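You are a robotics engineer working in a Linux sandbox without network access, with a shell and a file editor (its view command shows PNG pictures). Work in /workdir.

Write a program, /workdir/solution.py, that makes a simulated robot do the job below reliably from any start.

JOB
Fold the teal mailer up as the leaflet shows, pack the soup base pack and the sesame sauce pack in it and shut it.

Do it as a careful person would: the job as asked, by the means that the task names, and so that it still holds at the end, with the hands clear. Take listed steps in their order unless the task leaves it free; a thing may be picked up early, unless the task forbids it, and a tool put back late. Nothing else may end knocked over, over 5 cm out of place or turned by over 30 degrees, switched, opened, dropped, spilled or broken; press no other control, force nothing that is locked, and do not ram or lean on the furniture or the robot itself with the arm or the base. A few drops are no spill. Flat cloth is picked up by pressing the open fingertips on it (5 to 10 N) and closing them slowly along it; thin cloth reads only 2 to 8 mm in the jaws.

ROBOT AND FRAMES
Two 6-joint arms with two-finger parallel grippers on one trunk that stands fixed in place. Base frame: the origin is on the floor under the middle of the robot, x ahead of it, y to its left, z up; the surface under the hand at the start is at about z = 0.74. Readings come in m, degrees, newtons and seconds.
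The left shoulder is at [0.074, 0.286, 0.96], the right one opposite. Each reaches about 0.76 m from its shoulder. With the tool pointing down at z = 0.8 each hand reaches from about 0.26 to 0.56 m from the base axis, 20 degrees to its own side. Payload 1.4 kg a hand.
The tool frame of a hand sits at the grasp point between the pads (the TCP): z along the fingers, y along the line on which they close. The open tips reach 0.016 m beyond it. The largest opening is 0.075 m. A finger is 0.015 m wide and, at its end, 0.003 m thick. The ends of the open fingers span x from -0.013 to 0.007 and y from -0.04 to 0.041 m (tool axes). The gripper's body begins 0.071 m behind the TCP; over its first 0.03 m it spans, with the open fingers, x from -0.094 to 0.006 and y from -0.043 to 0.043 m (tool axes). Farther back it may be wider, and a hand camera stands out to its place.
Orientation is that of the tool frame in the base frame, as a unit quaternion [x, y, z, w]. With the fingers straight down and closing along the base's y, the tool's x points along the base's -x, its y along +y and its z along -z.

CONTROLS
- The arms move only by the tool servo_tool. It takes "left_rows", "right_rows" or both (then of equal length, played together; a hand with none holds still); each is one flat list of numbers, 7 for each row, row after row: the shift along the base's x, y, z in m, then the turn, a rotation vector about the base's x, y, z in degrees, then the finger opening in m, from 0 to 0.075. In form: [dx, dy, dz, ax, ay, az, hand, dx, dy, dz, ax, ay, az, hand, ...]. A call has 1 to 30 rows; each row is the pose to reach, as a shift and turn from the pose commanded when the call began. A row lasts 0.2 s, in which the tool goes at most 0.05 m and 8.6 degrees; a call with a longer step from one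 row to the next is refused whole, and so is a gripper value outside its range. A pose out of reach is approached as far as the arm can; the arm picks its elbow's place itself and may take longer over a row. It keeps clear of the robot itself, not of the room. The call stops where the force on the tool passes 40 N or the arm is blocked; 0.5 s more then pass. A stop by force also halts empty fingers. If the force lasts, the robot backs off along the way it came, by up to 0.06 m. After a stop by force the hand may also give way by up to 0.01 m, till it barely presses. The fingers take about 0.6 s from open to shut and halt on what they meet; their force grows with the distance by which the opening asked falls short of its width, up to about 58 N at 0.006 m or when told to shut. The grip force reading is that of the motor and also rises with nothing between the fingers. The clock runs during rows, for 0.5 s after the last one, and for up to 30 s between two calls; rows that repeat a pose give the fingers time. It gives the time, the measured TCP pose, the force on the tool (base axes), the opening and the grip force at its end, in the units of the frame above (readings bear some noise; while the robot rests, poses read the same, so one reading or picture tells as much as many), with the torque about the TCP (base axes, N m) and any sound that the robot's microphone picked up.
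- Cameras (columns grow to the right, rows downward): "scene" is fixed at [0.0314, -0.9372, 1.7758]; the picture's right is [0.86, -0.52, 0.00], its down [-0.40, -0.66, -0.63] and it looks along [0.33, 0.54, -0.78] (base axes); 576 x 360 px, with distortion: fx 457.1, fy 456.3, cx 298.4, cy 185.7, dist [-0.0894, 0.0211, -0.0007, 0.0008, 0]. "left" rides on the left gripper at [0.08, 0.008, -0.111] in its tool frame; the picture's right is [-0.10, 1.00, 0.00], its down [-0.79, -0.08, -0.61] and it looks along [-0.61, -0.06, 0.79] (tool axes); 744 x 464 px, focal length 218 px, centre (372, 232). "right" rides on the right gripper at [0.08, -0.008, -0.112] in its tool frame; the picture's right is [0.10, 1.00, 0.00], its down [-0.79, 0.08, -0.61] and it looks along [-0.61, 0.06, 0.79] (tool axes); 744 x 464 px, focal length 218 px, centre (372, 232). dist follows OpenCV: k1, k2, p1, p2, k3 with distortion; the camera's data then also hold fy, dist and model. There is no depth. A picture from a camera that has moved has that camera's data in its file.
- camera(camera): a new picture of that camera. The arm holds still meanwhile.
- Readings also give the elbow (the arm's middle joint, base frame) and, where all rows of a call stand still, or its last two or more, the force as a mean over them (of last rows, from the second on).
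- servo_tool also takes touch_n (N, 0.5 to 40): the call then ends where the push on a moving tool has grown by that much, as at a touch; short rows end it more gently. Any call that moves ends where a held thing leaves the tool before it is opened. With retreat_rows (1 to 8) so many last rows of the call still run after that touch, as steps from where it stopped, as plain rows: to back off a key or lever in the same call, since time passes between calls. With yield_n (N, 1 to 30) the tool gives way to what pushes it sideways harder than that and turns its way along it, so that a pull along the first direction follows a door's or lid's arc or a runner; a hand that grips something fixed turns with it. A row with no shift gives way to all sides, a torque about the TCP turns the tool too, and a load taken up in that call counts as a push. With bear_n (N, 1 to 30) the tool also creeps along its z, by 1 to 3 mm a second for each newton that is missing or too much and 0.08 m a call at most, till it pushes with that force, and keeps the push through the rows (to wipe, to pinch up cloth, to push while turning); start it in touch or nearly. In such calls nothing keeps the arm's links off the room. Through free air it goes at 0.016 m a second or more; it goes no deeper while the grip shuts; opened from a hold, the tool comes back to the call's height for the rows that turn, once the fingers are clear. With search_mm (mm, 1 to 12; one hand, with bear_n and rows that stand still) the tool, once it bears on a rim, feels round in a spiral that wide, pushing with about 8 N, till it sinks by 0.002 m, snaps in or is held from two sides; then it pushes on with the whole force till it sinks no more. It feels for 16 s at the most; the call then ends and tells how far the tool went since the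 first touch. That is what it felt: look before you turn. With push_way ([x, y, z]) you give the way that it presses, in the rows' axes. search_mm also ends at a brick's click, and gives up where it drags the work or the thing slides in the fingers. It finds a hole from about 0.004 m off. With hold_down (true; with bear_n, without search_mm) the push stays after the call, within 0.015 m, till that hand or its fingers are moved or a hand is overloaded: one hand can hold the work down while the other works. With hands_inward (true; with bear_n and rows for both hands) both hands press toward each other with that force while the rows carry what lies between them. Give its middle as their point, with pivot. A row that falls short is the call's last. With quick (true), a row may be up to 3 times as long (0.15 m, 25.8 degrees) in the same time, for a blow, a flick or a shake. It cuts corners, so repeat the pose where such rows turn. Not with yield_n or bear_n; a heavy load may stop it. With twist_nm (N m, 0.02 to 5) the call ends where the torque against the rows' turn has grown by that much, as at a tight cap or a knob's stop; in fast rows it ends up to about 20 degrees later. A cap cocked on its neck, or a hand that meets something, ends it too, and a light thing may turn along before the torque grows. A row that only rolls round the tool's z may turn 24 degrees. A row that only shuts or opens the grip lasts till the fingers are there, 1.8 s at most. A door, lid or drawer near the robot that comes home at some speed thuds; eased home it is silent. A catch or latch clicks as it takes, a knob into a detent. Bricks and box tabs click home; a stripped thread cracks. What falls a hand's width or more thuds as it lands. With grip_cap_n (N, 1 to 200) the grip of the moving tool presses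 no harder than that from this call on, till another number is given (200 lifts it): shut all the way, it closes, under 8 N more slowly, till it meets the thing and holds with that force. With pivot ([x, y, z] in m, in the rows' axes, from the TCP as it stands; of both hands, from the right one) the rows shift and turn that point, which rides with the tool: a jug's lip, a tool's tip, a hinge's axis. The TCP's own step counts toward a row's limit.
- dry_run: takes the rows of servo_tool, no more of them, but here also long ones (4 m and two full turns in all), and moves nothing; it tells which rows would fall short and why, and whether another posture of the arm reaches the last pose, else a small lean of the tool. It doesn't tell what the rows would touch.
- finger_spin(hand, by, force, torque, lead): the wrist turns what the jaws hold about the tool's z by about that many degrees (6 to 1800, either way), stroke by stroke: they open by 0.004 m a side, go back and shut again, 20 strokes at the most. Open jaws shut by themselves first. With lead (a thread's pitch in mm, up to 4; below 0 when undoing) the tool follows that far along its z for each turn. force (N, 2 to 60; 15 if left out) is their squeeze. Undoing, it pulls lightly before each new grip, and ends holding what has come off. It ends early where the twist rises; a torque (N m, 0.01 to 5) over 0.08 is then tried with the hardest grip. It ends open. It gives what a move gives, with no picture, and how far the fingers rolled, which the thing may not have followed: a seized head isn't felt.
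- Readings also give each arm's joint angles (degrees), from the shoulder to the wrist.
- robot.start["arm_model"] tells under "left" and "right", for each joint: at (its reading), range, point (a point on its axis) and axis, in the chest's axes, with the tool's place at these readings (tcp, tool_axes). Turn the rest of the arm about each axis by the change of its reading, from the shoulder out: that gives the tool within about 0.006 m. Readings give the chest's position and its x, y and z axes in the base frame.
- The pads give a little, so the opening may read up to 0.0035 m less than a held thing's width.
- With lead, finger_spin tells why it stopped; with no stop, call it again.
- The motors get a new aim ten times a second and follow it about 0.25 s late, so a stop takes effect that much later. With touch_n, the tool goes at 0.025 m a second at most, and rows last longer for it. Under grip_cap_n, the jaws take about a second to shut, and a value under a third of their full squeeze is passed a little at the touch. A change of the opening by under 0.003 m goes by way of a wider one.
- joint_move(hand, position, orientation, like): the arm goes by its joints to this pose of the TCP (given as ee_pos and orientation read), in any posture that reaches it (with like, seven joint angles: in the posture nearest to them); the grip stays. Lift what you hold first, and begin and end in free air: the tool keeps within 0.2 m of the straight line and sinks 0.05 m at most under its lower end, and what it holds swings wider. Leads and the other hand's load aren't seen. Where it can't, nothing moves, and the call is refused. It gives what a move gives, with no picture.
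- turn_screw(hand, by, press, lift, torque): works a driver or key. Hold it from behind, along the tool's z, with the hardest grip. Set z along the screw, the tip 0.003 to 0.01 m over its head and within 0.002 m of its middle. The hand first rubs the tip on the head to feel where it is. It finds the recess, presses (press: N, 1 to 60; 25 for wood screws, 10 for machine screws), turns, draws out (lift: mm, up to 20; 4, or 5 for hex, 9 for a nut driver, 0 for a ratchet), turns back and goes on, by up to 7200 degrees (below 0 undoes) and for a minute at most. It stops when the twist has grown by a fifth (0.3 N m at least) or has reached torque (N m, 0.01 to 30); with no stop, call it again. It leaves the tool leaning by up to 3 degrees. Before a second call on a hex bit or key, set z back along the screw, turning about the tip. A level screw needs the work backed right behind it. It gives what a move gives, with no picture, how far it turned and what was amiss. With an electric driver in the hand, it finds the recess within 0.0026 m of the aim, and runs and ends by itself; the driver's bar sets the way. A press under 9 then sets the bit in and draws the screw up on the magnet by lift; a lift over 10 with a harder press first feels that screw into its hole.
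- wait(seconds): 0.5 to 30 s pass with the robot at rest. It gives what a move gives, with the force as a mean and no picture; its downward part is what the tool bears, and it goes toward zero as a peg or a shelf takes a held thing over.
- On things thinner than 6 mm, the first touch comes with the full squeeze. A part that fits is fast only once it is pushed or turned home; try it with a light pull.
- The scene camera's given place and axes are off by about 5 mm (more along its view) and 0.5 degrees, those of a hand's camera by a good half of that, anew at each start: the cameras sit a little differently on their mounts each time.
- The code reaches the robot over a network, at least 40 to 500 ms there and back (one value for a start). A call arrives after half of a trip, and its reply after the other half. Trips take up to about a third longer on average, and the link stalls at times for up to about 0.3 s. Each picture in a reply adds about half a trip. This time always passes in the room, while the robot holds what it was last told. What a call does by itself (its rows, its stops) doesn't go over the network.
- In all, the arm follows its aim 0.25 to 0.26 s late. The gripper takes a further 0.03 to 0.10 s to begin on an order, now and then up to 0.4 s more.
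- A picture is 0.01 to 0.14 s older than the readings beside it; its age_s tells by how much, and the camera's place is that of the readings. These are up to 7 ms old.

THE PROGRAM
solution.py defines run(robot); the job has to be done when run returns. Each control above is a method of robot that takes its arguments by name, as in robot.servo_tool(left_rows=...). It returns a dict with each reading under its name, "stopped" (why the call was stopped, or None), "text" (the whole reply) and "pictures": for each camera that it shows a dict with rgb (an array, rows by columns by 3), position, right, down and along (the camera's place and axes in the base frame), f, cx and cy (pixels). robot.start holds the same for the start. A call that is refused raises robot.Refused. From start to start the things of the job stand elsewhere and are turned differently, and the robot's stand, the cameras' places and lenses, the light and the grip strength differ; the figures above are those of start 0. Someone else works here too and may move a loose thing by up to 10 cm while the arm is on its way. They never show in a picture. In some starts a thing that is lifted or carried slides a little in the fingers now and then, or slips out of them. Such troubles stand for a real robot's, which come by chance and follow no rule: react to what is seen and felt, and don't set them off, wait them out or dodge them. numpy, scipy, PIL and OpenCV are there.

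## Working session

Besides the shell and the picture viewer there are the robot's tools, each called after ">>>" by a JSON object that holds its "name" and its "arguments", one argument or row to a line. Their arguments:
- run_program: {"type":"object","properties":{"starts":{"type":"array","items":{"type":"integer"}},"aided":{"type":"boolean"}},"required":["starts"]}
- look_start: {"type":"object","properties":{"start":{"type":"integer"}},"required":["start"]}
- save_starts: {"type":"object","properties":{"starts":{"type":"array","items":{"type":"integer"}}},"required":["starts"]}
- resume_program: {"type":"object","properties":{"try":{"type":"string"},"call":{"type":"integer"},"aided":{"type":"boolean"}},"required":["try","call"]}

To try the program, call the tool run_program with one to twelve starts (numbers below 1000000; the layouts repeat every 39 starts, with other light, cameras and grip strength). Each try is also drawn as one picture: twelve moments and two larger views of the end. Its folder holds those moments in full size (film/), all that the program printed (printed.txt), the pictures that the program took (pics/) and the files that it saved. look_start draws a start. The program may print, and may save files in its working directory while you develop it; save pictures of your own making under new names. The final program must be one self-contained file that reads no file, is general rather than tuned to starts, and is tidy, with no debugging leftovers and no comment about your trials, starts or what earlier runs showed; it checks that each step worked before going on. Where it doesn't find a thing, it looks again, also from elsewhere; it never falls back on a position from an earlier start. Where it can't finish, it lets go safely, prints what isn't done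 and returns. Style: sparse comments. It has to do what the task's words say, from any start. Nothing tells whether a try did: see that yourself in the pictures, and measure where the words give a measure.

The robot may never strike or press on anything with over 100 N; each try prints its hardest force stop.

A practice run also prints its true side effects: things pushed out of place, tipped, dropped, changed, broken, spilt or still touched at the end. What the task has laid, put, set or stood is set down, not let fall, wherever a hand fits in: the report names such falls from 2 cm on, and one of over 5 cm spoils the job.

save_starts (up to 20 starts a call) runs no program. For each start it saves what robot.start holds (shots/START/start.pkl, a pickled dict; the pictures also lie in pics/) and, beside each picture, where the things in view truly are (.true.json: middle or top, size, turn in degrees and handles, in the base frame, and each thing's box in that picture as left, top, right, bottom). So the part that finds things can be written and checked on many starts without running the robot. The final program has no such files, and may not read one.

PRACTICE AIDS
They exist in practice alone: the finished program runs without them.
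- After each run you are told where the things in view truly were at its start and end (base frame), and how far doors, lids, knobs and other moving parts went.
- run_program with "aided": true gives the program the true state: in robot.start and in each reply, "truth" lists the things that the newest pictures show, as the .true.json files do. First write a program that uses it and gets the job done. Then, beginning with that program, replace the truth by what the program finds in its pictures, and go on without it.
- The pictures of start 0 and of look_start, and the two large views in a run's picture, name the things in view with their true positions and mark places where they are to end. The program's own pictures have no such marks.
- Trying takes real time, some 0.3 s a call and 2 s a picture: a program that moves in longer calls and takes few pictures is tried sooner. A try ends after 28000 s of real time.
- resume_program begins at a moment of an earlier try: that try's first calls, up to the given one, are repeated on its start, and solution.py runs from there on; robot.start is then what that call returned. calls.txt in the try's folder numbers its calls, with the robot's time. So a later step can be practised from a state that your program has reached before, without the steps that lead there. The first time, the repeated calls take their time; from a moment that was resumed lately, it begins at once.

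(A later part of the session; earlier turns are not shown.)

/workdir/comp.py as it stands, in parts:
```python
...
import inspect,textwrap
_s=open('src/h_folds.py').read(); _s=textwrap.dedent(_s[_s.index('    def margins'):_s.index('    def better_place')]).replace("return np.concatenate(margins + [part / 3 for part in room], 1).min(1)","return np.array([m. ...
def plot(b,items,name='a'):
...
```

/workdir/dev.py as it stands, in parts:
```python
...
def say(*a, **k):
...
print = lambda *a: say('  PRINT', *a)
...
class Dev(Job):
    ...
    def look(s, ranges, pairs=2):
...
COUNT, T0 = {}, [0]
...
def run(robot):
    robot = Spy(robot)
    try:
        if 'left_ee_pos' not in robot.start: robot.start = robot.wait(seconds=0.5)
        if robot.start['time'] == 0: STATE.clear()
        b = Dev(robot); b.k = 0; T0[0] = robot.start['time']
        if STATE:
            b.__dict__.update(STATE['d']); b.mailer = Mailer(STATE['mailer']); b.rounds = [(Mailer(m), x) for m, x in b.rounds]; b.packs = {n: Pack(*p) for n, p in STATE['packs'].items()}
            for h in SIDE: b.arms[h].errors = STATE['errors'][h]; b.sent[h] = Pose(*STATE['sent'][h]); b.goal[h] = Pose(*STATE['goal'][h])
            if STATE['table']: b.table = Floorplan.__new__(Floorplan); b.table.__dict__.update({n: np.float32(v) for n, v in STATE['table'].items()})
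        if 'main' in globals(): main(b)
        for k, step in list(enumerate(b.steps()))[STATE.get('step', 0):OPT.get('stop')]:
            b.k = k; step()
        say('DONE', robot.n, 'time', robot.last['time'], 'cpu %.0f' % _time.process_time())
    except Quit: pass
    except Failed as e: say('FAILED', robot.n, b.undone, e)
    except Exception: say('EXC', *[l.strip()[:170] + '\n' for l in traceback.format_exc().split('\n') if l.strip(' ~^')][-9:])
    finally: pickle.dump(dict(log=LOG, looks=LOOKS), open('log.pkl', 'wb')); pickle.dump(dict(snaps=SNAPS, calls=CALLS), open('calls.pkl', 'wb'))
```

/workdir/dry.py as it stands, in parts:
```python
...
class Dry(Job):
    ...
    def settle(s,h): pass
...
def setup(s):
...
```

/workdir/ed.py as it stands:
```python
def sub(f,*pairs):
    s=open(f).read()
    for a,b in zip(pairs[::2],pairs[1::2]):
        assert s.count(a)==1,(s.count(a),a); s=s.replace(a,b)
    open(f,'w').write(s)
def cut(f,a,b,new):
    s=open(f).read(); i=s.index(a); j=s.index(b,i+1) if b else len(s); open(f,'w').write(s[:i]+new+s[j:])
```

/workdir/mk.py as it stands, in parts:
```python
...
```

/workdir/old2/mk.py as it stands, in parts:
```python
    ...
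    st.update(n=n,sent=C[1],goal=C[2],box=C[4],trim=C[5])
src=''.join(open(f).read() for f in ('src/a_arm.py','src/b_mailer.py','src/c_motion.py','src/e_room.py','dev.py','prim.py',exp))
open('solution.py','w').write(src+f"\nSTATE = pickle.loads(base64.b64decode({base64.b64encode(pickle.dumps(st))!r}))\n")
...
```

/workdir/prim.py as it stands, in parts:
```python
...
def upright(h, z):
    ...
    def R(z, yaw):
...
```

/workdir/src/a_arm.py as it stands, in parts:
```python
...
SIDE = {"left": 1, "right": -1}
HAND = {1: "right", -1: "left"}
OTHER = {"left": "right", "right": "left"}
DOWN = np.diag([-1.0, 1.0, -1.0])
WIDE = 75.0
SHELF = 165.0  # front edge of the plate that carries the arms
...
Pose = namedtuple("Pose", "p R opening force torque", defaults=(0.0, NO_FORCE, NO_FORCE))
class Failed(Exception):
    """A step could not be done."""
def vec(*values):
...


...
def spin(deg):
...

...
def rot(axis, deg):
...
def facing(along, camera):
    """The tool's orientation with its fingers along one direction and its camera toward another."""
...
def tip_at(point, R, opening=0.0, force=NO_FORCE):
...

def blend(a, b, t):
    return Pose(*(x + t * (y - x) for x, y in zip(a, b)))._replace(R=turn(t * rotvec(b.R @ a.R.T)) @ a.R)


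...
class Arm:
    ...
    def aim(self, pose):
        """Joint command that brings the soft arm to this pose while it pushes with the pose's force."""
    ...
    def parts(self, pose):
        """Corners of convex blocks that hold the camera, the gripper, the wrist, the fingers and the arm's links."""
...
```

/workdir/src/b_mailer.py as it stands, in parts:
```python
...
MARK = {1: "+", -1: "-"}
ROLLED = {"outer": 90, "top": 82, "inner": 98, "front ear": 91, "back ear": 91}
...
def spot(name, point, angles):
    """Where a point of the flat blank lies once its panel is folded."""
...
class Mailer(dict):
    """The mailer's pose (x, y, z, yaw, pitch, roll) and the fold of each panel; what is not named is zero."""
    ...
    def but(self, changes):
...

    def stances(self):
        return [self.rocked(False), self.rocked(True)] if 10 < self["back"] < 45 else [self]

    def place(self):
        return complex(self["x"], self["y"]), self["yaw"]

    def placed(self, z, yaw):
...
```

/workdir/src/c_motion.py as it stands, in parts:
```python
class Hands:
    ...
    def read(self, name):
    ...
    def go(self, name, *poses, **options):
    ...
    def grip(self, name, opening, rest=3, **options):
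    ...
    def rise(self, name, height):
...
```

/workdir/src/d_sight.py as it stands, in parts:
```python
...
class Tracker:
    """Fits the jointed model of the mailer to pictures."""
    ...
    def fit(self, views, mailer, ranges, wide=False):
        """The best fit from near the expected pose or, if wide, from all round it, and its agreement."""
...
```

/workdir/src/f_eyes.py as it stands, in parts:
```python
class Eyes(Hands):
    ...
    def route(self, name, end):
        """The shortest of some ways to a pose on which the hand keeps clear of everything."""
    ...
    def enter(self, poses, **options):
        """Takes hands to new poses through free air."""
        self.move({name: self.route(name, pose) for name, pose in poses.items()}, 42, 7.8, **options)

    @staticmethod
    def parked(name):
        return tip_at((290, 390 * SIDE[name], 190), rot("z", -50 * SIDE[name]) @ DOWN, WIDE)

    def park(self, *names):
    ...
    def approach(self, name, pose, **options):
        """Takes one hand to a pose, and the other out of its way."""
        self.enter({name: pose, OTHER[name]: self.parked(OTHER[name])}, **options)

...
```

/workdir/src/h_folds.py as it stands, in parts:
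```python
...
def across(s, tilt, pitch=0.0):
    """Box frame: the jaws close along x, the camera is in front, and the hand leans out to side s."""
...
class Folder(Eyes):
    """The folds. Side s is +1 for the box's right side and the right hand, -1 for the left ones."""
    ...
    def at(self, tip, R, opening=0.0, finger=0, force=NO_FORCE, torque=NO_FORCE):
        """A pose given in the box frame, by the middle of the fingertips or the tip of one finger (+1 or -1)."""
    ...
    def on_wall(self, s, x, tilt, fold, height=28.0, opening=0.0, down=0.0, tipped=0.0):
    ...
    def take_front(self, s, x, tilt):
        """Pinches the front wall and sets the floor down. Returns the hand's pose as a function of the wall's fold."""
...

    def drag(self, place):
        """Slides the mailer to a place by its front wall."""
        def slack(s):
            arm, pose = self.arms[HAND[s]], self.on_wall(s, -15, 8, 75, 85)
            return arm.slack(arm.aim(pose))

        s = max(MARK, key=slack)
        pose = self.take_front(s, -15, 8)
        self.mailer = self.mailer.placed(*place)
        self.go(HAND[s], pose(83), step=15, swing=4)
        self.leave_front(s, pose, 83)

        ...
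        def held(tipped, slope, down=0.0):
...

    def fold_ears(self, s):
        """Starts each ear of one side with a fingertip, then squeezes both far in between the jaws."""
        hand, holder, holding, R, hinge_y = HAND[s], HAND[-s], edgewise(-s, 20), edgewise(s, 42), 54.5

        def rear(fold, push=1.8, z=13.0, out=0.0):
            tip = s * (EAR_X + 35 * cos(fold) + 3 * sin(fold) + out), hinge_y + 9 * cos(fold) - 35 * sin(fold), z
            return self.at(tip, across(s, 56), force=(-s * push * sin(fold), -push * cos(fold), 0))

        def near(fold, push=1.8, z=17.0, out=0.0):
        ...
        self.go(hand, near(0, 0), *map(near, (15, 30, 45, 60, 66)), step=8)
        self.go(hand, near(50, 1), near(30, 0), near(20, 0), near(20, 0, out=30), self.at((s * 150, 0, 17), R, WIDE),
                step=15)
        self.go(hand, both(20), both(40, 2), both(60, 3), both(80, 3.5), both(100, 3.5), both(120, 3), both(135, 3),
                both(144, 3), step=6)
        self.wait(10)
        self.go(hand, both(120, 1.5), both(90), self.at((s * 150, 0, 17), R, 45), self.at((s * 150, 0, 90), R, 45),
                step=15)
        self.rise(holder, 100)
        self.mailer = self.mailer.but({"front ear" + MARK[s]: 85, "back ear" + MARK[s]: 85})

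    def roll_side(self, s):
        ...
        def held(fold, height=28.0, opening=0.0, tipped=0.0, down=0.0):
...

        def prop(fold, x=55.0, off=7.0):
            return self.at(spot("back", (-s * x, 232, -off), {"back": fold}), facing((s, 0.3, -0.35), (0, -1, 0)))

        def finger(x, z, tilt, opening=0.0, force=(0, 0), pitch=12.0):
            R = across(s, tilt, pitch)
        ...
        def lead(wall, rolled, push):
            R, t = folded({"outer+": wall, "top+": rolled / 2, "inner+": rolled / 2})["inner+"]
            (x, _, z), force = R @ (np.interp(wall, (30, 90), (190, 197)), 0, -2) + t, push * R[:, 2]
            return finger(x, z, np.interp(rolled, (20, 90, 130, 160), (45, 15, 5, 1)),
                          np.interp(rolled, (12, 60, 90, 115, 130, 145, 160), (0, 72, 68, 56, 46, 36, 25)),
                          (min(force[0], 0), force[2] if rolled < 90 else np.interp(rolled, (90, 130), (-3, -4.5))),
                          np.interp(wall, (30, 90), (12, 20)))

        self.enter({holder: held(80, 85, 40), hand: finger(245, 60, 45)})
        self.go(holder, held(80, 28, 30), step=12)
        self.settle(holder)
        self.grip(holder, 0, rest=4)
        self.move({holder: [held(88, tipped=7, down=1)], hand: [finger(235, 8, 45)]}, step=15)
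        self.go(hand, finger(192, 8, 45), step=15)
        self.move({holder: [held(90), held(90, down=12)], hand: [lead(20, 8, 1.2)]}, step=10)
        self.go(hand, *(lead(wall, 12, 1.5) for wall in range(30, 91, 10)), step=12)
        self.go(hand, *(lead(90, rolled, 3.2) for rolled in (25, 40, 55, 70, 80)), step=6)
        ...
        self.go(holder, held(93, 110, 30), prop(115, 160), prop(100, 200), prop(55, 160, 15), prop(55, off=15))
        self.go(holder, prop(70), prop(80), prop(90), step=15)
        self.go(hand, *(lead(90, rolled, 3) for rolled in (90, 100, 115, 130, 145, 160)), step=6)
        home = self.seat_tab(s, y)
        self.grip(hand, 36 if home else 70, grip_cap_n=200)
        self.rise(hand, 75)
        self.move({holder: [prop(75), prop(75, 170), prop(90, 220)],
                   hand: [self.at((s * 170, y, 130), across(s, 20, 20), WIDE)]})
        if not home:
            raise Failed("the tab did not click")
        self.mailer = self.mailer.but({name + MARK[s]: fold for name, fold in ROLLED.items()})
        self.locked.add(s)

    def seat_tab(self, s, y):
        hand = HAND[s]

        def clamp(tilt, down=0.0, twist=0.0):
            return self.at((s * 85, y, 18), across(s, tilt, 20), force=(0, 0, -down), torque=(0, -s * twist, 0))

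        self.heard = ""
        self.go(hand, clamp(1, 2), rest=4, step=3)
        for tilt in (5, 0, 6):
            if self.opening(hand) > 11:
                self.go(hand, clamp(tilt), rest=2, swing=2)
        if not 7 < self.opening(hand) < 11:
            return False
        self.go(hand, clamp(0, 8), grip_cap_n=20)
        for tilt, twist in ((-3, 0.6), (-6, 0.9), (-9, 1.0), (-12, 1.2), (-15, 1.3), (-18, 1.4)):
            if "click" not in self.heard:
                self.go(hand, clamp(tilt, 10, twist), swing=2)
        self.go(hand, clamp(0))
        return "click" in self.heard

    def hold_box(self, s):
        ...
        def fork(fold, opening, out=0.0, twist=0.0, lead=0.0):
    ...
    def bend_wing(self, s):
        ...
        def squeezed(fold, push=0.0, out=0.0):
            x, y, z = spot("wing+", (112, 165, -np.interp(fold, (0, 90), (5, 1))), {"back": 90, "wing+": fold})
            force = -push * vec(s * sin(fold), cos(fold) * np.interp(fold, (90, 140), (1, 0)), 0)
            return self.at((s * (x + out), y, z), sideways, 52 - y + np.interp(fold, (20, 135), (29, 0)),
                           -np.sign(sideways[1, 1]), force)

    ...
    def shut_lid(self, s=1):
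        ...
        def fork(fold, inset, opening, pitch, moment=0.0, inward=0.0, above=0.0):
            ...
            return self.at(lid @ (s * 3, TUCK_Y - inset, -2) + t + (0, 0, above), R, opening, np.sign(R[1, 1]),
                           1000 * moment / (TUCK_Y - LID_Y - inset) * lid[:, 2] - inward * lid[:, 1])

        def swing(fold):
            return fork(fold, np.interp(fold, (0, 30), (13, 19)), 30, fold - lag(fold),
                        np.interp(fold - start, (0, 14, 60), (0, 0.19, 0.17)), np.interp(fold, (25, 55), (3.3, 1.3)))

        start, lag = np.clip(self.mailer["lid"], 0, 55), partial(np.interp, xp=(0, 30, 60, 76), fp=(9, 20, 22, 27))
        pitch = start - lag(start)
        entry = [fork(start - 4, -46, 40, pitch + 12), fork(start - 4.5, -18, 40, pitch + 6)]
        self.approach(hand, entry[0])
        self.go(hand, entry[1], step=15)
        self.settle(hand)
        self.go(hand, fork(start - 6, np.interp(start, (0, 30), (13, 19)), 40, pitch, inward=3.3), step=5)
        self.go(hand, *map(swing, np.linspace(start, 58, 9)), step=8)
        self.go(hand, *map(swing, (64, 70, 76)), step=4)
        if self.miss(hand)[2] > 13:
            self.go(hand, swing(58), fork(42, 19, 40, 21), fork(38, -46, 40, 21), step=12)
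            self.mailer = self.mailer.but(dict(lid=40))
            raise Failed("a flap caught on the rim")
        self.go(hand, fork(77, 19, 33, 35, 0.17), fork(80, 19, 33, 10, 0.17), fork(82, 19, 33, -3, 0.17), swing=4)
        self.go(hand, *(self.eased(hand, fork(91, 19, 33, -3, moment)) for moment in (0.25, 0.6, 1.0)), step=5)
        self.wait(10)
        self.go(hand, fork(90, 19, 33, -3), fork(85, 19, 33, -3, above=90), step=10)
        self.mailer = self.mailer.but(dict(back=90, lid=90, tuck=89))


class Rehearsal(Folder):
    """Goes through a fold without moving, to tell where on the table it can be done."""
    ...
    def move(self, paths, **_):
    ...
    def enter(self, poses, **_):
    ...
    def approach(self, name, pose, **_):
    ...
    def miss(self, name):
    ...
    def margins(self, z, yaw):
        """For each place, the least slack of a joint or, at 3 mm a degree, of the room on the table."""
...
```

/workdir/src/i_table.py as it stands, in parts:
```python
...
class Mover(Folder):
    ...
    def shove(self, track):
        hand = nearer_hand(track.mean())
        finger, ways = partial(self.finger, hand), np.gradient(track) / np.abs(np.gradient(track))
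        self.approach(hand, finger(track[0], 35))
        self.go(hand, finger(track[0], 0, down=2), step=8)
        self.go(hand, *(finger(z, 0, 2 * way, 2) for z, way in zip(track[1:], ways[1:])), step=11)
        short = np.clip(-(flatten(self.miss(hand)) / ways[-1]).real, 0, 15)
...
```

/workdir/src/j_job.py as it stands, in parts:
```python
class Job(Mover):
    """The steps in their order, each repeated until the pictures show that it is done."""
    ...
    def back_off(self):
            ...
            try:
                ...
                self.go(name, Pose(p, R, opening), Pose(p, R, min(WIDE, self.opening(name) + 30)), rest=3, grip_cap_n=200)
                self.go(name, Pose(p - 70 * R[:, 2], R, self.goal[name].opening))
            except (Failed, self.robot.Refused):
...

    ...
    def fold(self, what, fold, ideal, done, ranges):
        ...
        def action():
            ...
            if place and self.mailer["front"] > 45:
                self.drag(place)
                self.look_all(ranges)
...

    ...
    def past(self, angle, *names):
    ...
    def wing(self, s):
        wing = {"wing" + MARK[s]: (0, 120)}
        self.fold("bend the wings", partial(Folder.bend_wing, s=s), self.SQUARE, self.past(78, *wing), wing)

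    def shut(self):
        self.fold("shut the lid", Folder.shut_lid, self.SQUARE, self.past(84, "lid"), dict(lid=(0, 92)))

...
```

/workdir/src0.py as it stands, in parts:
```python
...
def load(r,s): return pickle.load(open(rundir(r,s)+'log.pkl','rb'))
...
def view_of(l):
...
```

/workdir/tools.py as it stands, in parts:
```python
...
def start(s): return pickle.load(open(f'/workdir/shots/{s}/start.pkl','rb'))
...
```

```bash
cd /workdir && python3 - <<'E'
from ed import *
sub('src/a_arm.py','''def blend(a, b, t):''','''def backed(pose, distance):
    return pose._replace(p=pose.p - distance * pose.R[:, 2])


def blend(a, b, t):''')
sub('src/b_mailer.py','''    def stances(self):
        return''','''    def stances(self):
        """The shapes that it may have taken by itself: a shut lid may spring up, a half-raised back may tip it."""
        if self["lid"] > 70:
            return [self, self.but(dict(lid=52, tuck=25))]
        return''','''    def place(self):''','''    def curl(self, s):
        return self["top" + MARK[s]] + self["inner" + MARK[s]]

    def place(self):''')
sub('src/f_eyes.py','''        self.move({name: self.route(name, pose) for name, pose in poses.items()}, 42, 7.8, **options)

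    @staticmethod
    def parked(name):
        return tip_at((290, 390 * SIDE[name], 190), rot("z", -50 * SIDE[name]) @ DOWN, WIDE)
''','''        self.trim.update(dict.fromkeys(poses, np.zeros(3)))
        self.move({name: self.route(name, pose) for name, pose in poses.items()}, 42, 7.8, **options)

    def parked(self, name, aside=0.0):
        s = SIDE[name]
        return tip_at(self.arms[name].seat + rot("z", s * aside) @ (230, 90 * s, -30), rot("z", s * (aside - 50)) @ DOWN, WIDE)
''','''        self.enter({name: pose, OTHER[name]: self.parked(OTHER[name])}, **options)''','''        aside = np.interp(-SIDE[name] * pose.p[1], (90, 190), (0, 38))
        self.enter({name: pose, OTHER[name]: self.parked(OTHER[name], aside)}, **options)''')
sub('src/h_folds.py',
'''            arm, pose = self.arms[HAND[s]], self.on_wall(s, -15, 8, 75, 85)
            return arm.slack(arm.aim(pose))

        s = max(MARK, key=slack)
        pose = self.take_front(s, -15, 8)
        self.mailer = self.mailer.placed(*place)
''','''            arm = self.arms[HAND[s]]
            body = np.concatenate(arm.parts(self.on_wall(s, -15, 8, 80))[:2])
            return min(arm.slack(arm.aim(self.on_wall(s, -15, 8, 75, 85))), (body[:, 0].min() - SHELF) / 3)

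        s, recoil = max(MARK, key=slack), 18j * spin(yaw) * (self.mailer["floor"] > 0)
        pose = self.take_front(s, -15, 8)
        self.mailer = self.mailer.placed(z + recoil, yaw)
''','''    def drag(self, place):
        """Slides the mailer to a place by its front wall."""''','''    def drag(self, z, yaw):
        """Slides the mailer to a place by its front wall. If it tips back when let go, it recoils a little."""''',
'''    def fold_ears(self, s):''','''    def prop(self, s, fold, x=55.0, off=7.0):
        """The pose of a finger that reaches in from side s to behind the lid."""
        return self.at(spot("back", (s * x, 232, -off), {"back": fold}), facing((-s, 0.3, -0.35), (0, -1, 0)))

    def prop_lid(self, s):
        """Pushes the lid and the back wall upright. Returns the finger's way out."""
        prop = partial(self.prop, s)
        self.go(HAND[s], prop(100, 200), prop(55, 160, 15), prop(55, off=15))
        self.go(HAND[s], prop(70), prop(80), prop(90), step=15)
        return [prop(75), prop(75, 170), prop(90, 220)]

    def fold_ears(self, s):''',
'''        self.rise(holder, 100)
''','''        if self.mailer["back ear" + MARK[-s]] > 45:
            self.go(hand, *self.prop_lid(s))
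        self.rise(holder, 100)
''',
'''        def prop(fold, x=55.0, off=7.0):
            return self.at(spot("back", (-s * x, 232, -off), {"back": fold}), facing((s, 0.3, -0.35), (0, -1, 0)))

''','',
'''            return finger(x, z, np.interp(rolled, (20, 90, 130, 160), (45, 15, 5, 1)),
                          np.interp(rolled, (12, 60, 90, 115, 130, 145, 160), (0, 72, 68, 56, 46, 36, 25)),
                          (min(force[0], 0), force[2] if rolled < 90 else np.interp(rolled, (90, 130), (-3, -4.5))),
                          np.interp(wall, (30, 90), (12, 20)))
''','''            up = force[2] if wall + rolled < 180 else np.interp(wall + rolled, (180, 220), (-3, -4.5))
            return finger(x, z, np.interp(rolled, (20, 90, 130, 160), (45, 15, 5, 1)) + (90 - wall) * (rolled > 70),
                          np.interp(rolled, (12, 60, 90, 115, 130, 145, 160), (0, 72, 68, 56, 46, 36, 25)),
                          (min(force[0], 0), up), np.interp(wall, (30, 90), (12, 20)))
''',
'''        self.heard = ""
        self.go(hand, clamp(1, 2)''','''        self.go(hand, clamp(1, 2)''',
'''            return False
        self.go(hand, clamp(0, 8)''','''            return "click" in self.heard
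        self.go(hand, clamp(0, 8)''',
'''            x, y, z = spot("wing+", (112, 165, -np.interp(fold, (0, 90), (5, 1))), {"back": 90, "wing+": fold})''',
'''            x, y, z = spot("wing+", (112, 165, -np.interp(fold, (0, 90), (5, 1))),
                           {"back": np.interp(fold, (60, 120), (88, 90)), "wing+": fold})''',
'52 - y + np.interp(fold, (20, 135), (29, 0))','52 - y + np.interp(fold, (20, 105, 140), (29, 24, 0))')
cut('src/h_folds.py','        self.enter({holder: held(80, 85, 40)','        if not home:','''        self.heard, curled = "", self.mailer.curl(s) > 75
        astride = lead(np.clip(self.mailer["outer" + MARK[s]], 35, 70), 100, 0)
        self.enter({holder: held(80, 85, 40), hand: backed(astride, 70) if curled else finger(245, 60, 45)})
        self.go(holder, held(80, 28, 30), step=12)
        self.settle(holder)
        self.grip(holder, 0, rest=4)
        if curled:
            self.move({holder: [held(90), held(90, down=12)], hand: [astride]}, step=10)
            self.go(hand, lead(72, 106, 3), lead(90, 108, 3), step=6)
        else:
            self.move({holder: [held(88, tipped=7, down=1)], hand: [finger(235, 14, 45)]}, step=15)
            self.go(hand, finger(192, 14, 45), step=15)
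            self.move({holder: [held(90), held(90, down=12)], hand: [lead(20, 8, 1.2)]}, step=10)
            self.go(hand, *(lead(wall, 12, 1.5) for wall in range(30, 91, 10)), step=12)
            self.go(hand, *(lead(90, rolled, 3.2) for rolled in (25, 40, 55, 70, 80)), step=6)
        self.go(holder, held(93), held(93, opening=30), rest=2)
        self.go(holder, held(93, 110, 30), self.prop(-s, 115, 160))
        way_out = self.prop_lid(-s)
        self.go(hand, *(lead(90, rolled, 3) for rolled in (90, 100, 115, 130, 145, 160)[2 * curled:]), step=6)
        home = self.seat_tab(s, y)
        self.grip(hand, 36 if home else 70, grip_cap_n=200)
        self.rise(hand, 75)
        self.move({holder: way_out, hand: [self.at((s * 170, y, 130), across(s, 20, 20), WIDE)]})
''')
cut('src/h_folds.py','        pitch = start - lag(start)','        self.go(hand, *map(swing, np.linspace','''        pitch, lean = start - lag(start), start + 1.6 * (self.mailer["back"] - 91)
        entry = [fork(lean - 5, -46, 46, pitch + 12), fork(lean - 6, -18, 46, pitch + 6)]
        self.approach(hand, entry[0])
        self.go(hand, entry[1], step=15)
        self.settle(hand)
        self.go(hand, fork(lean - 7, 5, 46, pitch + 1, inward=2.6), fork(lean - 4, 13, 40, pitch, inward=3.3), step=5)
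        if self.miss(hand)[2] > 7:
            self.go(hand, *entry[::-1], step=12)
            raise Failed("a finger came down on the lid's edge")
''')
sub('src/i_table.py','self.go(hand, finger(track[0], 0, down=2), step=8)','self.go(hand, *(finger(track[0], height) for height in (6, 4, 2)), finger(track[0], 0, down=2), step=8)')
sub('src/j_job.py','self.drag(place)','self.drag(*place)','self.past(78, *wing)','self.past(83, *wing)','dict(lid=(0, 92)))','dict(lid=(0, 92), tuck=(0, 110)))',
'self.go(name, Pose(p - 70 * R[:, 2], R, self.goal[name].opening))','self.go(name, backed(self.goal[name], 70))')
E
python3 mk.py tries=3 && time python3 dry.py 30 17 3 25
```

```text
17  r30>420-450j l8>380+0j r8>535-395j [-177>6@345-72j,-143]...... [4] [4] [4] [-3>10@365-22j,-137] [-60>11@395-45j,-97] [-3>11@375-45j,-88] [11] [0>8@385-35j,-100] r8 r8 [-1>10@405-45j,-94] [16] [8] [8] 313 2785 36
    put the soup b:pack_in<action r:floor=7 r:front=10Traceback (most recent call last):
  File "/workdir/dry.py", line 73, in <module>
    b=setup(s); t=time.time(); print(s,simulate(b,1,int(sys.argv[1])),b.ncalls,b.rows_,round(time.time()-t))
  File "/workdir/dry.py", line 65, in setup
    d=f'runs/070_start{s}/'; L=pickle.load(open(d+'log.pkl','rb')); C=pickle.load(open(d+'cal.pkl','rb')); b.mailer=Mailer(C['mailer'])
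                                           ~~~~^^^^^^^^^^^^^^^^^^
FileNotFoundError: [Errno 2] No such file or directory: 'runs/070_start3/log.pkl'

real	0m37.134s
user	0m36.798s
sys	0m0.148s
```

```bash
cd /workdir && python3 - <<'E'
from ed import *
sub('src/h_folds.py','''        self.approach(hand, entry[0])
        self.go(hand, entry[1], step=15)''','''        if self.mailer["tuck"] < 50:
            raise Failed("the tuck flap has unfolded")
        self.approach(hand, entry[0])
        if start > 15:
            # A push along the slanting lid would slide the box away, so the other hand stands behind it.
            self.enter({HAND[-s]: self.at((-s * 60, 90, 35), across(-s, 50))})
            self.go(HAND[-s], self.at((-s * 60, 58, 35), across(-s, 50)), step=8)
        self.go(hand, entry[1], step=15)''')
from src0 import *
print(start(0)['left_ee_pos'],start(39)['left_ee_pos'], [k for k in start(0)])
E
cat src0.py | head -40; ls runs | tail -60 | tr '\n' ' '; cat runs/075_start41/printed.txt | head
```

```text
[0.2682, 0.0525, 0.9531] [0.3003, 0.3988, 0.9499] ['stopped', 'text', 'time', 'left_ee_pos', 'left_orientation', 'left_wrist_force', 'left_ft_torque', 'left_opening', 'left_finger_force', 'left_joint angles', 'left_elbow', 'right_ee_pos', 'right_orientation', 'right_wrist_force', 'right_ft_torque', 'right_opening', 'right_finger_force', 'right_joint angles', 'right_elbow', 'chest position', 'chest axes', 'pictures', 'arm_model']
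import glob,pickle,time,sys
from tools import save,grid,lab,start,truth
for _f in sorted(glob.glob('/workdir/src/*.py')): exec(compile(open(_f).read(),_f,'exec'))
np.set_printoptions(suppress=True,precision=2,linewidth=200)
def qs(r,h): return np.delete(np.array(r[h+'_joint angles'],float),2)
def camR(c):
    U,_,V=np.linalg.svd(np.array([c['right'],c['down'],c['along']]).T); return U@V
def mkview(A,h,r,last):
    c=r['pictures'][h]
    pose=(c['position']*1000-TABLE,camR(c)) if h=='scene' else A[h].camera(qs(last,h))
    v=View(c,pose,[P for k in A for P in A[k].parts(Pose(*A[k].tool(qs(last,k)),1000*last[k+'_opening']))[k==h:]]); v.rgb=c['rgb']; return v
NAMES={'front wall':'front','back wall':'back','lid':'lid','tuck flap':'tuck'}
for w,m in (('right','+'),('left','-')): NAMES.update({f'{w} front ear':'front ear'+m,f'{w} back ear':'back ear'+m,f'{w} lid wing':'wing'+m,f'{w} outer wall':'outer'+m,f'{w} wall top':'top'+m,f'{w} inner wall':'inner'+m})
def true_mailer(T,old={}):
    m=Mailer(old)
    for t in T or []:
        if t['name']=='teal mailer': m.update(x=t['centre'][0]*1000,y=t['centre'][1]*1000,yaw=t['yaw'])
        elif t['name'][12:] in NAMES and 'now' in t: m[NAMES[t['name'][12:]]]=t['now']
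    return m
def draw(T,v,m,crop=True,k=2):
    im=cv2.resize(np.clip(v.rgb*(0.5+0.8*v.free[...,None]),0,255).astype(np.uint8),None,fx=k,fy=k)
    i,uv,n,L=T.edges(v,m)
    for p,c in zip(uv,T.crease[i]): cv2.circle(im,tuple(((p+.5)*k*16-8).astype(int).tolist()),16,(255,255,0) if c else (255,0,0),-1,cv2.LINE_AA,4)
    if crop and len(uv):
        a=np.maximum((uv.min(0)-20)*k,0).astype(int); b=((uv.max(0)+20)*k).astype(int); im=im[a[1]:b[1],a[0]:b[0]]
        f=min(1.3,520/im.shape[1],420/im.shape[0]); im=cv2.resize(im,None,fx=f,fy=f,interpolation=cv2.INTER_AREA)
    return im[::-1,::-1]
def rundir(r,s): return f'/workdir/runs/{int(r):03d}_start{s}/'
def load(r,s): return pickle.load(open(rundir(r,s)+'log.pkl','rb'))
def calls(r,s): return pickle.load(open(rundir(r,s)+'calls.pkl','rb'))['calls']
def pic(l): return cv2.imdecode(l[1]['rgb'],1)
def view_of(l):
    A={h:Arm(h) for h in SIDE}
    for h in SIDE: A[h].errors=l[5][h]
    h,c,last=l[0],dict(l[1],rgb=pic(l)),l[3]
    pose=(c['position']*1000-TABLE,camR(c)) if h=='scene' else A[h].camera(qs(last,h))
    v=View(c,pose,[P for k in A for P in A[k].parts(Pose(*A[k].tool(qs(last,k)),1000*last[k+'_opening']))[k==h:]]); v.rgb=c['rgb']; return v
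047_start38 048_start38 049_start38 050_start38 051_start38 052_start38 053_start38 054_start38 055_start38 056_start38 057_start38 058_start38 059_start38 060_start38 061_start38 062_start38 063_start38 064_start38 065_start38 066_start38 067_start38 068_start38 069_start38 070_start14 070_start17 070_start19 070_start26 070_start27 070_start30 070_start33 070_start6 071_start19 071_start38 072_start19 072_start38 073_start0 073_start11 073_start15 073_start17 073_start19 073_start21 073_start27 073_start3 073_start33 073_start38 073_start6 073_start9 074_start0 075_start41 075_start42 075_start47 075_start53 075_start56 075_start60 075_start64 075_start65 075_start66 075_start69 075_start74 075_start75 
```

```bash
cd /workdir && cat > faults.py <<'E'

def fault(s): return round(s.robot.start['left_ee_pos'][0] * 1e4) % 7
_miss = Job.miss
def miss(s, name):
    import sys; f = sys._getframe(1)
    if fault(s) in (2, 3) and f.f_code.co_name == 'shut_lid' and s.goal[name].p[2] < 110 and 'B' not in COUNT:
        COUNT['B'] = 1; say('  FAULT lid', _miss(s, name).round()); return vec(0, 0, 20)
    return _miss(s, name)
Dev.miss = miss
def seat_tab(s, side, y):
    if fault(s) == (side < 0) and 'A' not in COUNT:
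        COUNT['A'] = 1; say('  FAULT tab'); return False
    return Job.seat_tab(s, side, y)
Dev.seat_tab = seat_tab
E
cat comp.py | head -20; python3 - <<'E'
exec(open('dry.py').read().split("if __name__")[0])
b=setup(17); b.park(*SIDE)
full={n+m:v for m in '+-' for n,v in ROLLED.items()}
for name,f,st,locked in (('side+',partial(Folder.roll_side,s=1),{'outer+':52,'top+':41,'inner+':71,'front ear+':88,'back ear+':85},set()),('side-',partial(Folder.roll_side,s=-1),{**full,'outer-':52,'top-':41,'inner-':71},{1}),('lid',Folder.shut_lid,{**full,'lid':38,'tuck':73,'wing+':90,'wing-':90,'back':92},{1,-1}),('lid0',Folder.shut_lid,{**full,'tuck':73,'wing+':90,'wing-':90,'back':88},{1,-1})):
    b.mailer=Mailer({**dict(front=84,back=82),**st}).placed(410-42j,-94); b.locked=locked; b.low={}; b.undone=name; b.tracker.fit=lambda v,m,r,wide:(m,1); b.look({})
    R=Rehearsal(b,f,b.SQUARE); print(name,R.margins(np.array([410-42j,400-30j,420-50j]),np.array([-94,-88,-96])))
    f(b); b.look({}); print(b.low)
T=Tracker()
for s in (42,47,53,66,69,75):
    D=load(75,s); K=D['looks'][-1]; V=[view_of(D['log'][i]) for i in K['pics']]; R=dict(K['ranges'],tuck=(0,110)); m,q=T.fit(V[:4],Mailer(K['before']),R)
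    print(s,f'q{q:.2f}',*[f"{x}={m[x]:.0f}({K['truth'].get(x,0):.0f})" for x in ['lid','tuck']])
E
```

```text
import sys; sys.argv=['x']
exec(open('dry.py').read().split("if __name__")[0])
import inspect,textwrap
_s=open('src/h_folds.py').read(); _s=textwrap.dedent(_s[_s.index('    def margins'):_s.index('    def better_place')]).replace("return np.concatenate(margins + [part / 3 for part in room], 1).min(1)","return np.array([m.min(1,initial=99) for m in margins + [part / 3 for part in room]]).T").replace('def margins','def comps'); exec(_s)
def plot(b,items,name='a'):
    T=b.table; im=np.zeros(Floorplan.SHAPE+(3,),np.uint8); im[T.on_table>0]=(120,100,70); im[T.clear==0]=255
    im=cv2.resize(im,None,fx=5,fy=5,interpolation=0); P=lambda z:np.c_[(z-Floorplan.ORIGIN).imag,(z-Floorplan.ORIGIN).real].astype(np.int32)
    for m,c in items:
        for p in m.polygons(): cv2.polylines(im,[P(flatten(p))],True,c,1)
    return im[::-1,::-1][100:900,300:1200]
side+ [-3.33  3.33 -3.33]
{'side+:roll_side<<module>': {'gap': 16}}
side- [-3.33 -3.33 -3.33]
{}
lid [ 0.    8.33 -3.33]
{'lid:enter<shut_lid': {'l:back': 11, 'l:back ear-': 11, 'l:outer-': 8, 'l:top-': 12, 'l:inner-': 14}, 'lid:enter<look': {'l:back': -1, 'l:lid': 0, 'l:back ear-': 1, 'l:wing-': 2, 'l:outer-': -1, 'l:top-': 2, 'l:inner-': 3}}
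lid0 [11.88  8.67 11.24]
{}
42 q0.79 lid=89(91) tuck=103(0)
47 q0.80 lid=91(91) tuck=84(88)
53 q0.75 lid=91(91) tuck=84(88)
66 q0.77 lid=91(91) tuck=116(0)
69 q0.76 lid=91(91) tuck=86(0)
75 q0.75 lid=52(54) tuck=34(33)
```

```bash
cd /workdir && python3 - <<'E'
from ed import *
sub('src/h_folds.py','''        if start > 15:
            # A push along the slanting lid would slide the box away, so the other hand stands behind it.
            self.enter({HAND[-s]: self.at((-s * 60, 90, 35), across(-s, 50))})
            self.go(HAND[-s], self.at((-s * 60, 58, 35), across(-s, 50)), step=8)
''','''        # A push along a half-shut lid would slide the box away, so the other hand stands behind it.
        near, behind = (self.at((-s * 60, y, 35), across(-s, 50)) for y in (100, 58))
        if start > 15:
            self.enter({HAND[-s]: near})
            self.go(HAND[-s], behind, step=8)
''','''        self.mailer = self.mailer.but(dict(back=90, lid=90, tuck=89))''','''        if start > 15:
            self.go(HAND[-s], near)
        self.mailer = self.mailer.but(dict(back=90, lid=90, tuck=89))''')
E
python3 mk.py tries=3 limit=2200 x=faults.py && python3 dry.py 30 19 | cut -c1-400
```

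```text
19  r8>390-640j RAKE r42>350-720j [-189>10@425-72j,-137]..... [9] [9] [10] [-18>3@385-62j,-140] [-66>10@405-45j,-94] [9] [3] [10] r8 r8 [3] [3] [2] [4] 280 2586 34
    put the soup b:pack_in<action r:floor=7 r:front=10
```

>>> {"name": "run_program", "arguments": {
  "starts": [40,43,44,46,49,51,52,55,57,58,59,76],
  "aided": true
}}

```text
start 40: the program ran to its end; ended at 1216 s after 496 calls; force stops 0; side effects: none; picture: runs/076_start40/film.png
truly, at the start (base frame, m): teal mailer middle [0.388, -0.179, 0.741], turned -76.0 degrees; soup base pack middle [0.437, 0.179, 0.748], turned 103.0 degrees; teal mailer inside top [0.392, -0.178, 0.743], turned -76.0 degrees; sesame sauce pack middle [0.527, 0.061, 0.748], turned 6.0 degrees; teal mailer front wall middle [0.309, -0.199, 0.741], turned to 0.0 degrees (shut 90.0, open 0.0); teal mailer right front ear middle [0.337, -0.303, 0.741], turned to -0.0 degrees (shut 90.0, open 0.0); teal mailer right outer wall middle [0.416, -0.294, 0.741], turned to -0.0 degrees (shut 90.0, open 0.0); teal mailer left front ear middle [0.284, -0.094, 0.741], turned to -0.0 degrees (shut 90.0, open 0.0); teal mailer right wall top middle [0.424, -0.326, 0.741], turned to -0.0 degrees (shut 90.0, open 0.0); teal mailer back wall middle [0.466, -0.16, 0.741], turned to -0.0 degrees (shut 90.0, open 0.0); teal mailer left outer wall middle [0.359, -0.065, 0.741], turned to -0.0 degrees (shut 90.0, open 0.0); teal mailer right back ear middle [0.491, -0.264, 0.741], turned to 0.0 degrees (shut 90.0, open 0.0); teal mailer right inner wall middle [0.432, -0.357, 0.741], turned to -0.0 degrees (shut 90.0, open 0.0); teal mailer left wall top middle [0.351, -0.033, 0.741], turned to -0.0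 degrees (shut 90.0, open 0.0); teal mailer left back ear middle [0.439, -0.056, 0.741], turned to 0.0 degrees (shut 90.0, open 0.0); teal mailer left inner wall middle [0.343, -0.002, 0.741], turned to -0.0 degrees (shut 90.0, open 0.0)
truly, at the end (base frame, m): teal mailer right wall top middle [0.399, -0.13, 0.801], turned to 81.9 degrees (shut 90.0, open 0.0); teal mailer left wall top middle [0.41, 0.04, 0.801], turned to 80.2 degrees (shut 90.0, open 0.0); teal mailer right front ear middle [0.367, -0.128, 0.772], turned to 89.4 degrees (shut 90.0, open 0.0); teal mailer left front ear middle [0.378, 0.042, 0.772], turned to 89.4 degrees (shut 90.0, open 0.0); teal mailer right lid wing middle [0.401, -0.122, 0.777], turned to 89.7 degrees (shut 90.0, open 0.0); teal mailer right outer wall middle [0.399, -0.134, 0.771], turned to 89.6 degrees (shut 90.0, open 0.0); teal mailer right inner wall middle [0.4, -0.126, 0.773], turned to 97.3 degrees (shut 90.0, open 0.0); teal mailer left lid wing middle [0.411, 0.032, 0.777], turned to 89.0 degrees (shut 90.0, open 0.0); teal mailer left inner wall middle [0.41, 0.036, 0.773], turned to 99.0 degrees (shut 90.0, open 0.0); teal mailer left outer wall middle [0.41, 0.043, 0.771], turned to 89.6 degrees (shut 90.0, open 0.0); teal mailer lid middle [0.405, -0.045, 0.798], turned to 91.4 degrees (shut 90.0, open 0.0); teal mailer front wall middle [0.35, -0.042, 0.77], turned to 83.1 degrees (shut 90.0, open 0.0); teal mailer tuck flap middle [0.356, -0.042, 0.77], turned to 88.0 degrees (shut 90.0, open 0.0); teal mailer back wall middle [0.455, -0.048, 0.771], turned to 91.3 degrees (shut 90.0, open 0.0)
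truly, parts that move: teal mailer front wall turns from 90 (shut) to 0 (open) degrees: 0 at the start, 0 to 141.8 on the way, 83.1 at the end; teal mailer right front ear turns from 90 (shut) to 0 (open) degrees: -0 at the start, -11.1 to 147.6 on the way, 89.4 at the end; teal mailer right outer wall turns from 90 (shut) to 0 (open) degrees: -0 at the start, -0 to 90.4 on the way, 89.6 at the end; teal mailer left front ear turns from 90 (shut) to 0 (open) degrees: -0 at the start, -11.1 to 147.7 on the way, 89.4 at the end; teal mailer right wall top turns from 90 (shut) to 0 (open) degrees: -0 at the start, -0.1 to 97 on the way, 81.9 at the end; teal mailer back wall turns from 90 (shut) to 0 (open) degrees: -0 at the start, -0 to 91.3 on the way, 91.3 at the end; teal mailer left outer wall turns from 90 (shut) to 0 (open) degrees: -0 at the start, -0.1 to 90.4 on the way, 89.6 at the end; teal mailer right back ear turns from 90 (shut) to 0 (open) degrees: 0 at the start, -1.1 to 145.5 on the way, 89.5 at the end

start 43: the program ran to its end; ended at 1039 s after 490 calls; force stops 0; side effects: none; picture: runs/076_start43/film.png
truly, at the start (base frame, m): teal mailer middle [0.37, -0.132, 0.741], turned -44.0 degrees; soup base pack middle [0.354, 0.104, 0.748], turned 72.0 degrees; teal mailer inside top [0.373, -0.129, 0.743], turned -44.0 degrees; sesame sauce pack middle [0.466, 0.126, 0.748], turned -158.0 degrees; teal mailer front wall middle [0.314, -0.19, 0.741], turned to 0.0 degrees (shut 90.0, open 0.0); teal mailer left front ear middle [0.238, -0.114, 0.741], turned to -0.0 degrees (shut 90.0, open 0.0); teal mailer left outer wall middle [0.286, -0.05, 0.741], turned to -0.0 degrees (shut 90.0, open 0.0); teal mailer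 left wall top middle [0.262, -0.026, 0.741], turned to -0.0 degrees (shut 90.0, open 0.0); teal mailer right front ear middle [0.391, -0.264, 0.741], turned to -0.0 degrees (shut 90.0, open 0.0); teal mailer back wall middle [0.427, -0.074, 0.741], turned to -0.0 degrees (shut 90.0, open 0.0); teal mailer left inner wall middle [0.24, -0.004, 0.741], turned to -0.0 degrees (shut 90.0, open 0.0); teal mailer left back ear middle [0.349, 0.0, 0.741], turned to 0.0 degrees (shut 90.0, open 0.0); teal mailer right outer wall middle [0.454, -0.215, 0.741], turned to -0.0 degrees (shut 90.0, open 0.0); teal mailer right wall top middle [0.478, -0.238, 0.741], turned to -0.0 degrees (shut 90.0, open 0.0); teal mailer right back ear middle [0.502, -0.151, 0.741], turned to 0.0 degrees (shut 90.0, open 0.0); teal mailer right inner wall middle [0.5, -0.26, 0.741], turned to -0.0 degrees (shut 90.0, open 0.0)
truly, at the end (base frame, m): teal mailer right wall top middle [0.411, -0.126, 0.801], turned to 79.7 degrees (shut 90.0, open 0.0); teal mailer left wall top middle [0.42, 0.045, 0.801], turned to 79.2 degrees (shut 90.0, open 0.0); teal mailer left front ear middle [0.387, 0.046, 0.772], turned to 89.5 degrees (shut 90.0, open 0.0); teal mailer right front ear middle [0.378, -0.124, 0.772], turned to 89.6 degrees (shut 90.0, open 0.0); teal mailer left lid wing middle [0.42, 0.037, 0.777], turned to 89.0 degrees (shut 90.0, open 0.0); teal mailer right lid wing middle [0.412, -0.118, 0.777], turned to 89.0 degrees (shut 90.0, open 0.0); teal mailer left inner wall middle [0.419, 0.041, 0.773], turned to 100.0 degrees (shut 90.0, open 0.0); teal mailer right inner wall middle [0.411, -0.122, 0.773], turned to 99.5 degrees (shut 90.0, open 0.0); teal mailer left outer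 wall middle [0.42, 0.048, 0.771], turned to 89.6 degrees (shut 90.0, open 0.0); teal mailer right outer wall middle [0.411, -0.129, 0.771], turned to 89.6 degrees (shut 90.0, open 0.0); teal mailer lid middle [0.416, -0.041, 0.798], turned to 91.4 degrees (shut 90.0, open 0.0); teal mailer front wall middle [0.36, -0.038, 0.77], turned to 82.2 degrees (shut 90.0, open 0.0); teal mailer tuck flap middle [0.366, -0.038, 0.77], turned to 88.0 degrees (shut 90.0, open 0.0); teal mailer back wall middle [0.466, -0.043, 0.771], turned to 91.3 degrees (shut 90.0, open 0.0); leaflet middle [0.785, -0.126, 0.873], turned -84.0 degrees
truly, parts that move: teal mailer front wall turns from 90 (shut) to 0 (open) degrees: 0 at the start, 0 to 141.2 on the way, 82.2 at the end; teal mailer left front ear turns from 90 (shut) to 0 (open) degrees: -0 at the start, -9.8 to 147.8 on the way, 89.5 at the end; teal mailer left outer wall turns from 90 (shut) to 0 (open) degrees: -0 at the start, -0.2 to 90.4 on the way, 89.6 at the end; teal mailer left wall top turns from 90 (shut) to 0 (open) degrees: -0 at the start, -0.1 to 93.5 on the way, 79.2 at the end; teal mailer right front ear turns from 90 (shut) to 0 (open) degrees: -0 at the start, -9.8 to 150.2 on the way, 89.6 at the end; teal mailer back wall turns from 90 (shut) to 0 (open) degrees: -0 at the start, -0 to 91.3 on the way, 91.3 at the end; teal mailer left inner wall turns from 90 (shut) to 0 (open) degrees: -0 at the start, -0 to 113.5 on the way, 100 at the end; teal mailer left back ear turns from 90 (shut) to 0 (open) degrees: 0 at the start, -4.2 to 141.1 on the way, 89.5 at the end

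start 44: the program ran to its end; ended at 1256 s after 524 calls; force stops 0; side effects: none; picture: runs/076_start44/film.png
truly, at the start (base frame, m): teal mailer middle [0.42, -0.143, 0.741], turned -68.0 degrees; soup base pack middle [0.476, 0.146, 0.748], turned 4.0 degrees; teal mailer inside top [0.424, -0.141, 0.743], turned -68.0 degrees; sesame sauce pack middle [0.607, 0.154, 0.748], turned 41.0 degrees; teal mailer front wall middle [0.345, -0.173, 0.741], turned to 0.0 degrees (shut 90.0, open 0.0); teal mailer left front ear middle [0.306, -0.073, 0.741], turned to -0.0 degrees (shut 90.0, open 0.0); teal mailer right front ear middle [0.386, -0.272, 0.741], turned to -0.0 degrees (shut 90.0, open 0.0); teal mailer left outer wall middle [0.376, -0.033, 0.741], turned to -0.0 degrees (shut 90.0, open 0.0); teal mailer right outer wall middle [0.464, -0.252, 0.741], turned to -0.0 degrees (shut 90.0, open 0.0); teal mailer back wall middle [0.495, -0.112, 0.741], turned to -0.0 degrees (shut 90.0, open 0.0); teal mailer left wall top middle [0.363, -0.003, 0.741], turned to -0.0 degrees (shut 90.0, open 0.0); teal mailer right wall top middle [0.476, -0.283, 0.741], turned to -0.0 degrees (shut 90.0, open 0.0); teal mailer left back ear middle [0.453, -0.013, 0.741], turned to 0.0 degrees (shut 90.0, open 0.0); teal mailer right back ear middle [0.534, -0.213, 0.741], turned to 0.0 degrees (shut 90.0, open 0.0); teal mailer left inner wall middle [0.351, 0.027, 0.741], turned to -0.0 degrees (shut 90.0, open 0.0); teal mailer right inner wall middle [0.488, -0.312, 0.741], turned to -0.0 degrees (shut 90.0, open 0.0)
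truly, at the end (base frame, m): teal mailer middle [0.43, -0.052, 0.741], turned -87.0 degrees; soup base pack middle [0.428, -0.046, 0.751], turned 94.0 degrees; teal mailer inside top [0.434, -0.052, 0.743], turned -87.0 degrees; sesame sauce pack middle [0.43, -0.053, 0.768], turned 93.0 degrees; teal mailer tuck flap middle [0.374, -0.055, 0.847], turned to 56.7 degrees (shut 90.0, open 0.0); teal mailer left lid wing middle [0.422, 0.025, 0.811], turned to 88.1 degrees (shut 90.0, open 0.0); teal mailer right lid wing middle [0.431, -0.129, 0.811], turned to 89.3 degrees (shut 90.0, open 0.0); teal mailer left wall top middle [0.425, 0.033, 0.801], turned to 80.1 degrees (shut 90.0, open 0.0); teal mailer right wall top middle [0.435, -0.137, 0.801], turned to 80.7 degrees (shut 90.0, open 0.0); teal mailer lid middle [0.439, -0.052, 0.829], turned to 54.3 degrees (shut 90.0, open 0.0); teal mailer left outer wall middle [0.425, 0.036, 0.771], turned to 89.6 degrees (shut 90.0, open 0.0); teal mailer right outer wall middle [0.435, -0.14, 0.771], turned to 89.6 degrees (shut 90.0, open 0.0); teal mailer front wall middle [0.379, -0.055, 0.771], turned to 91.3 degrees (shut 90.0, open 0.0)
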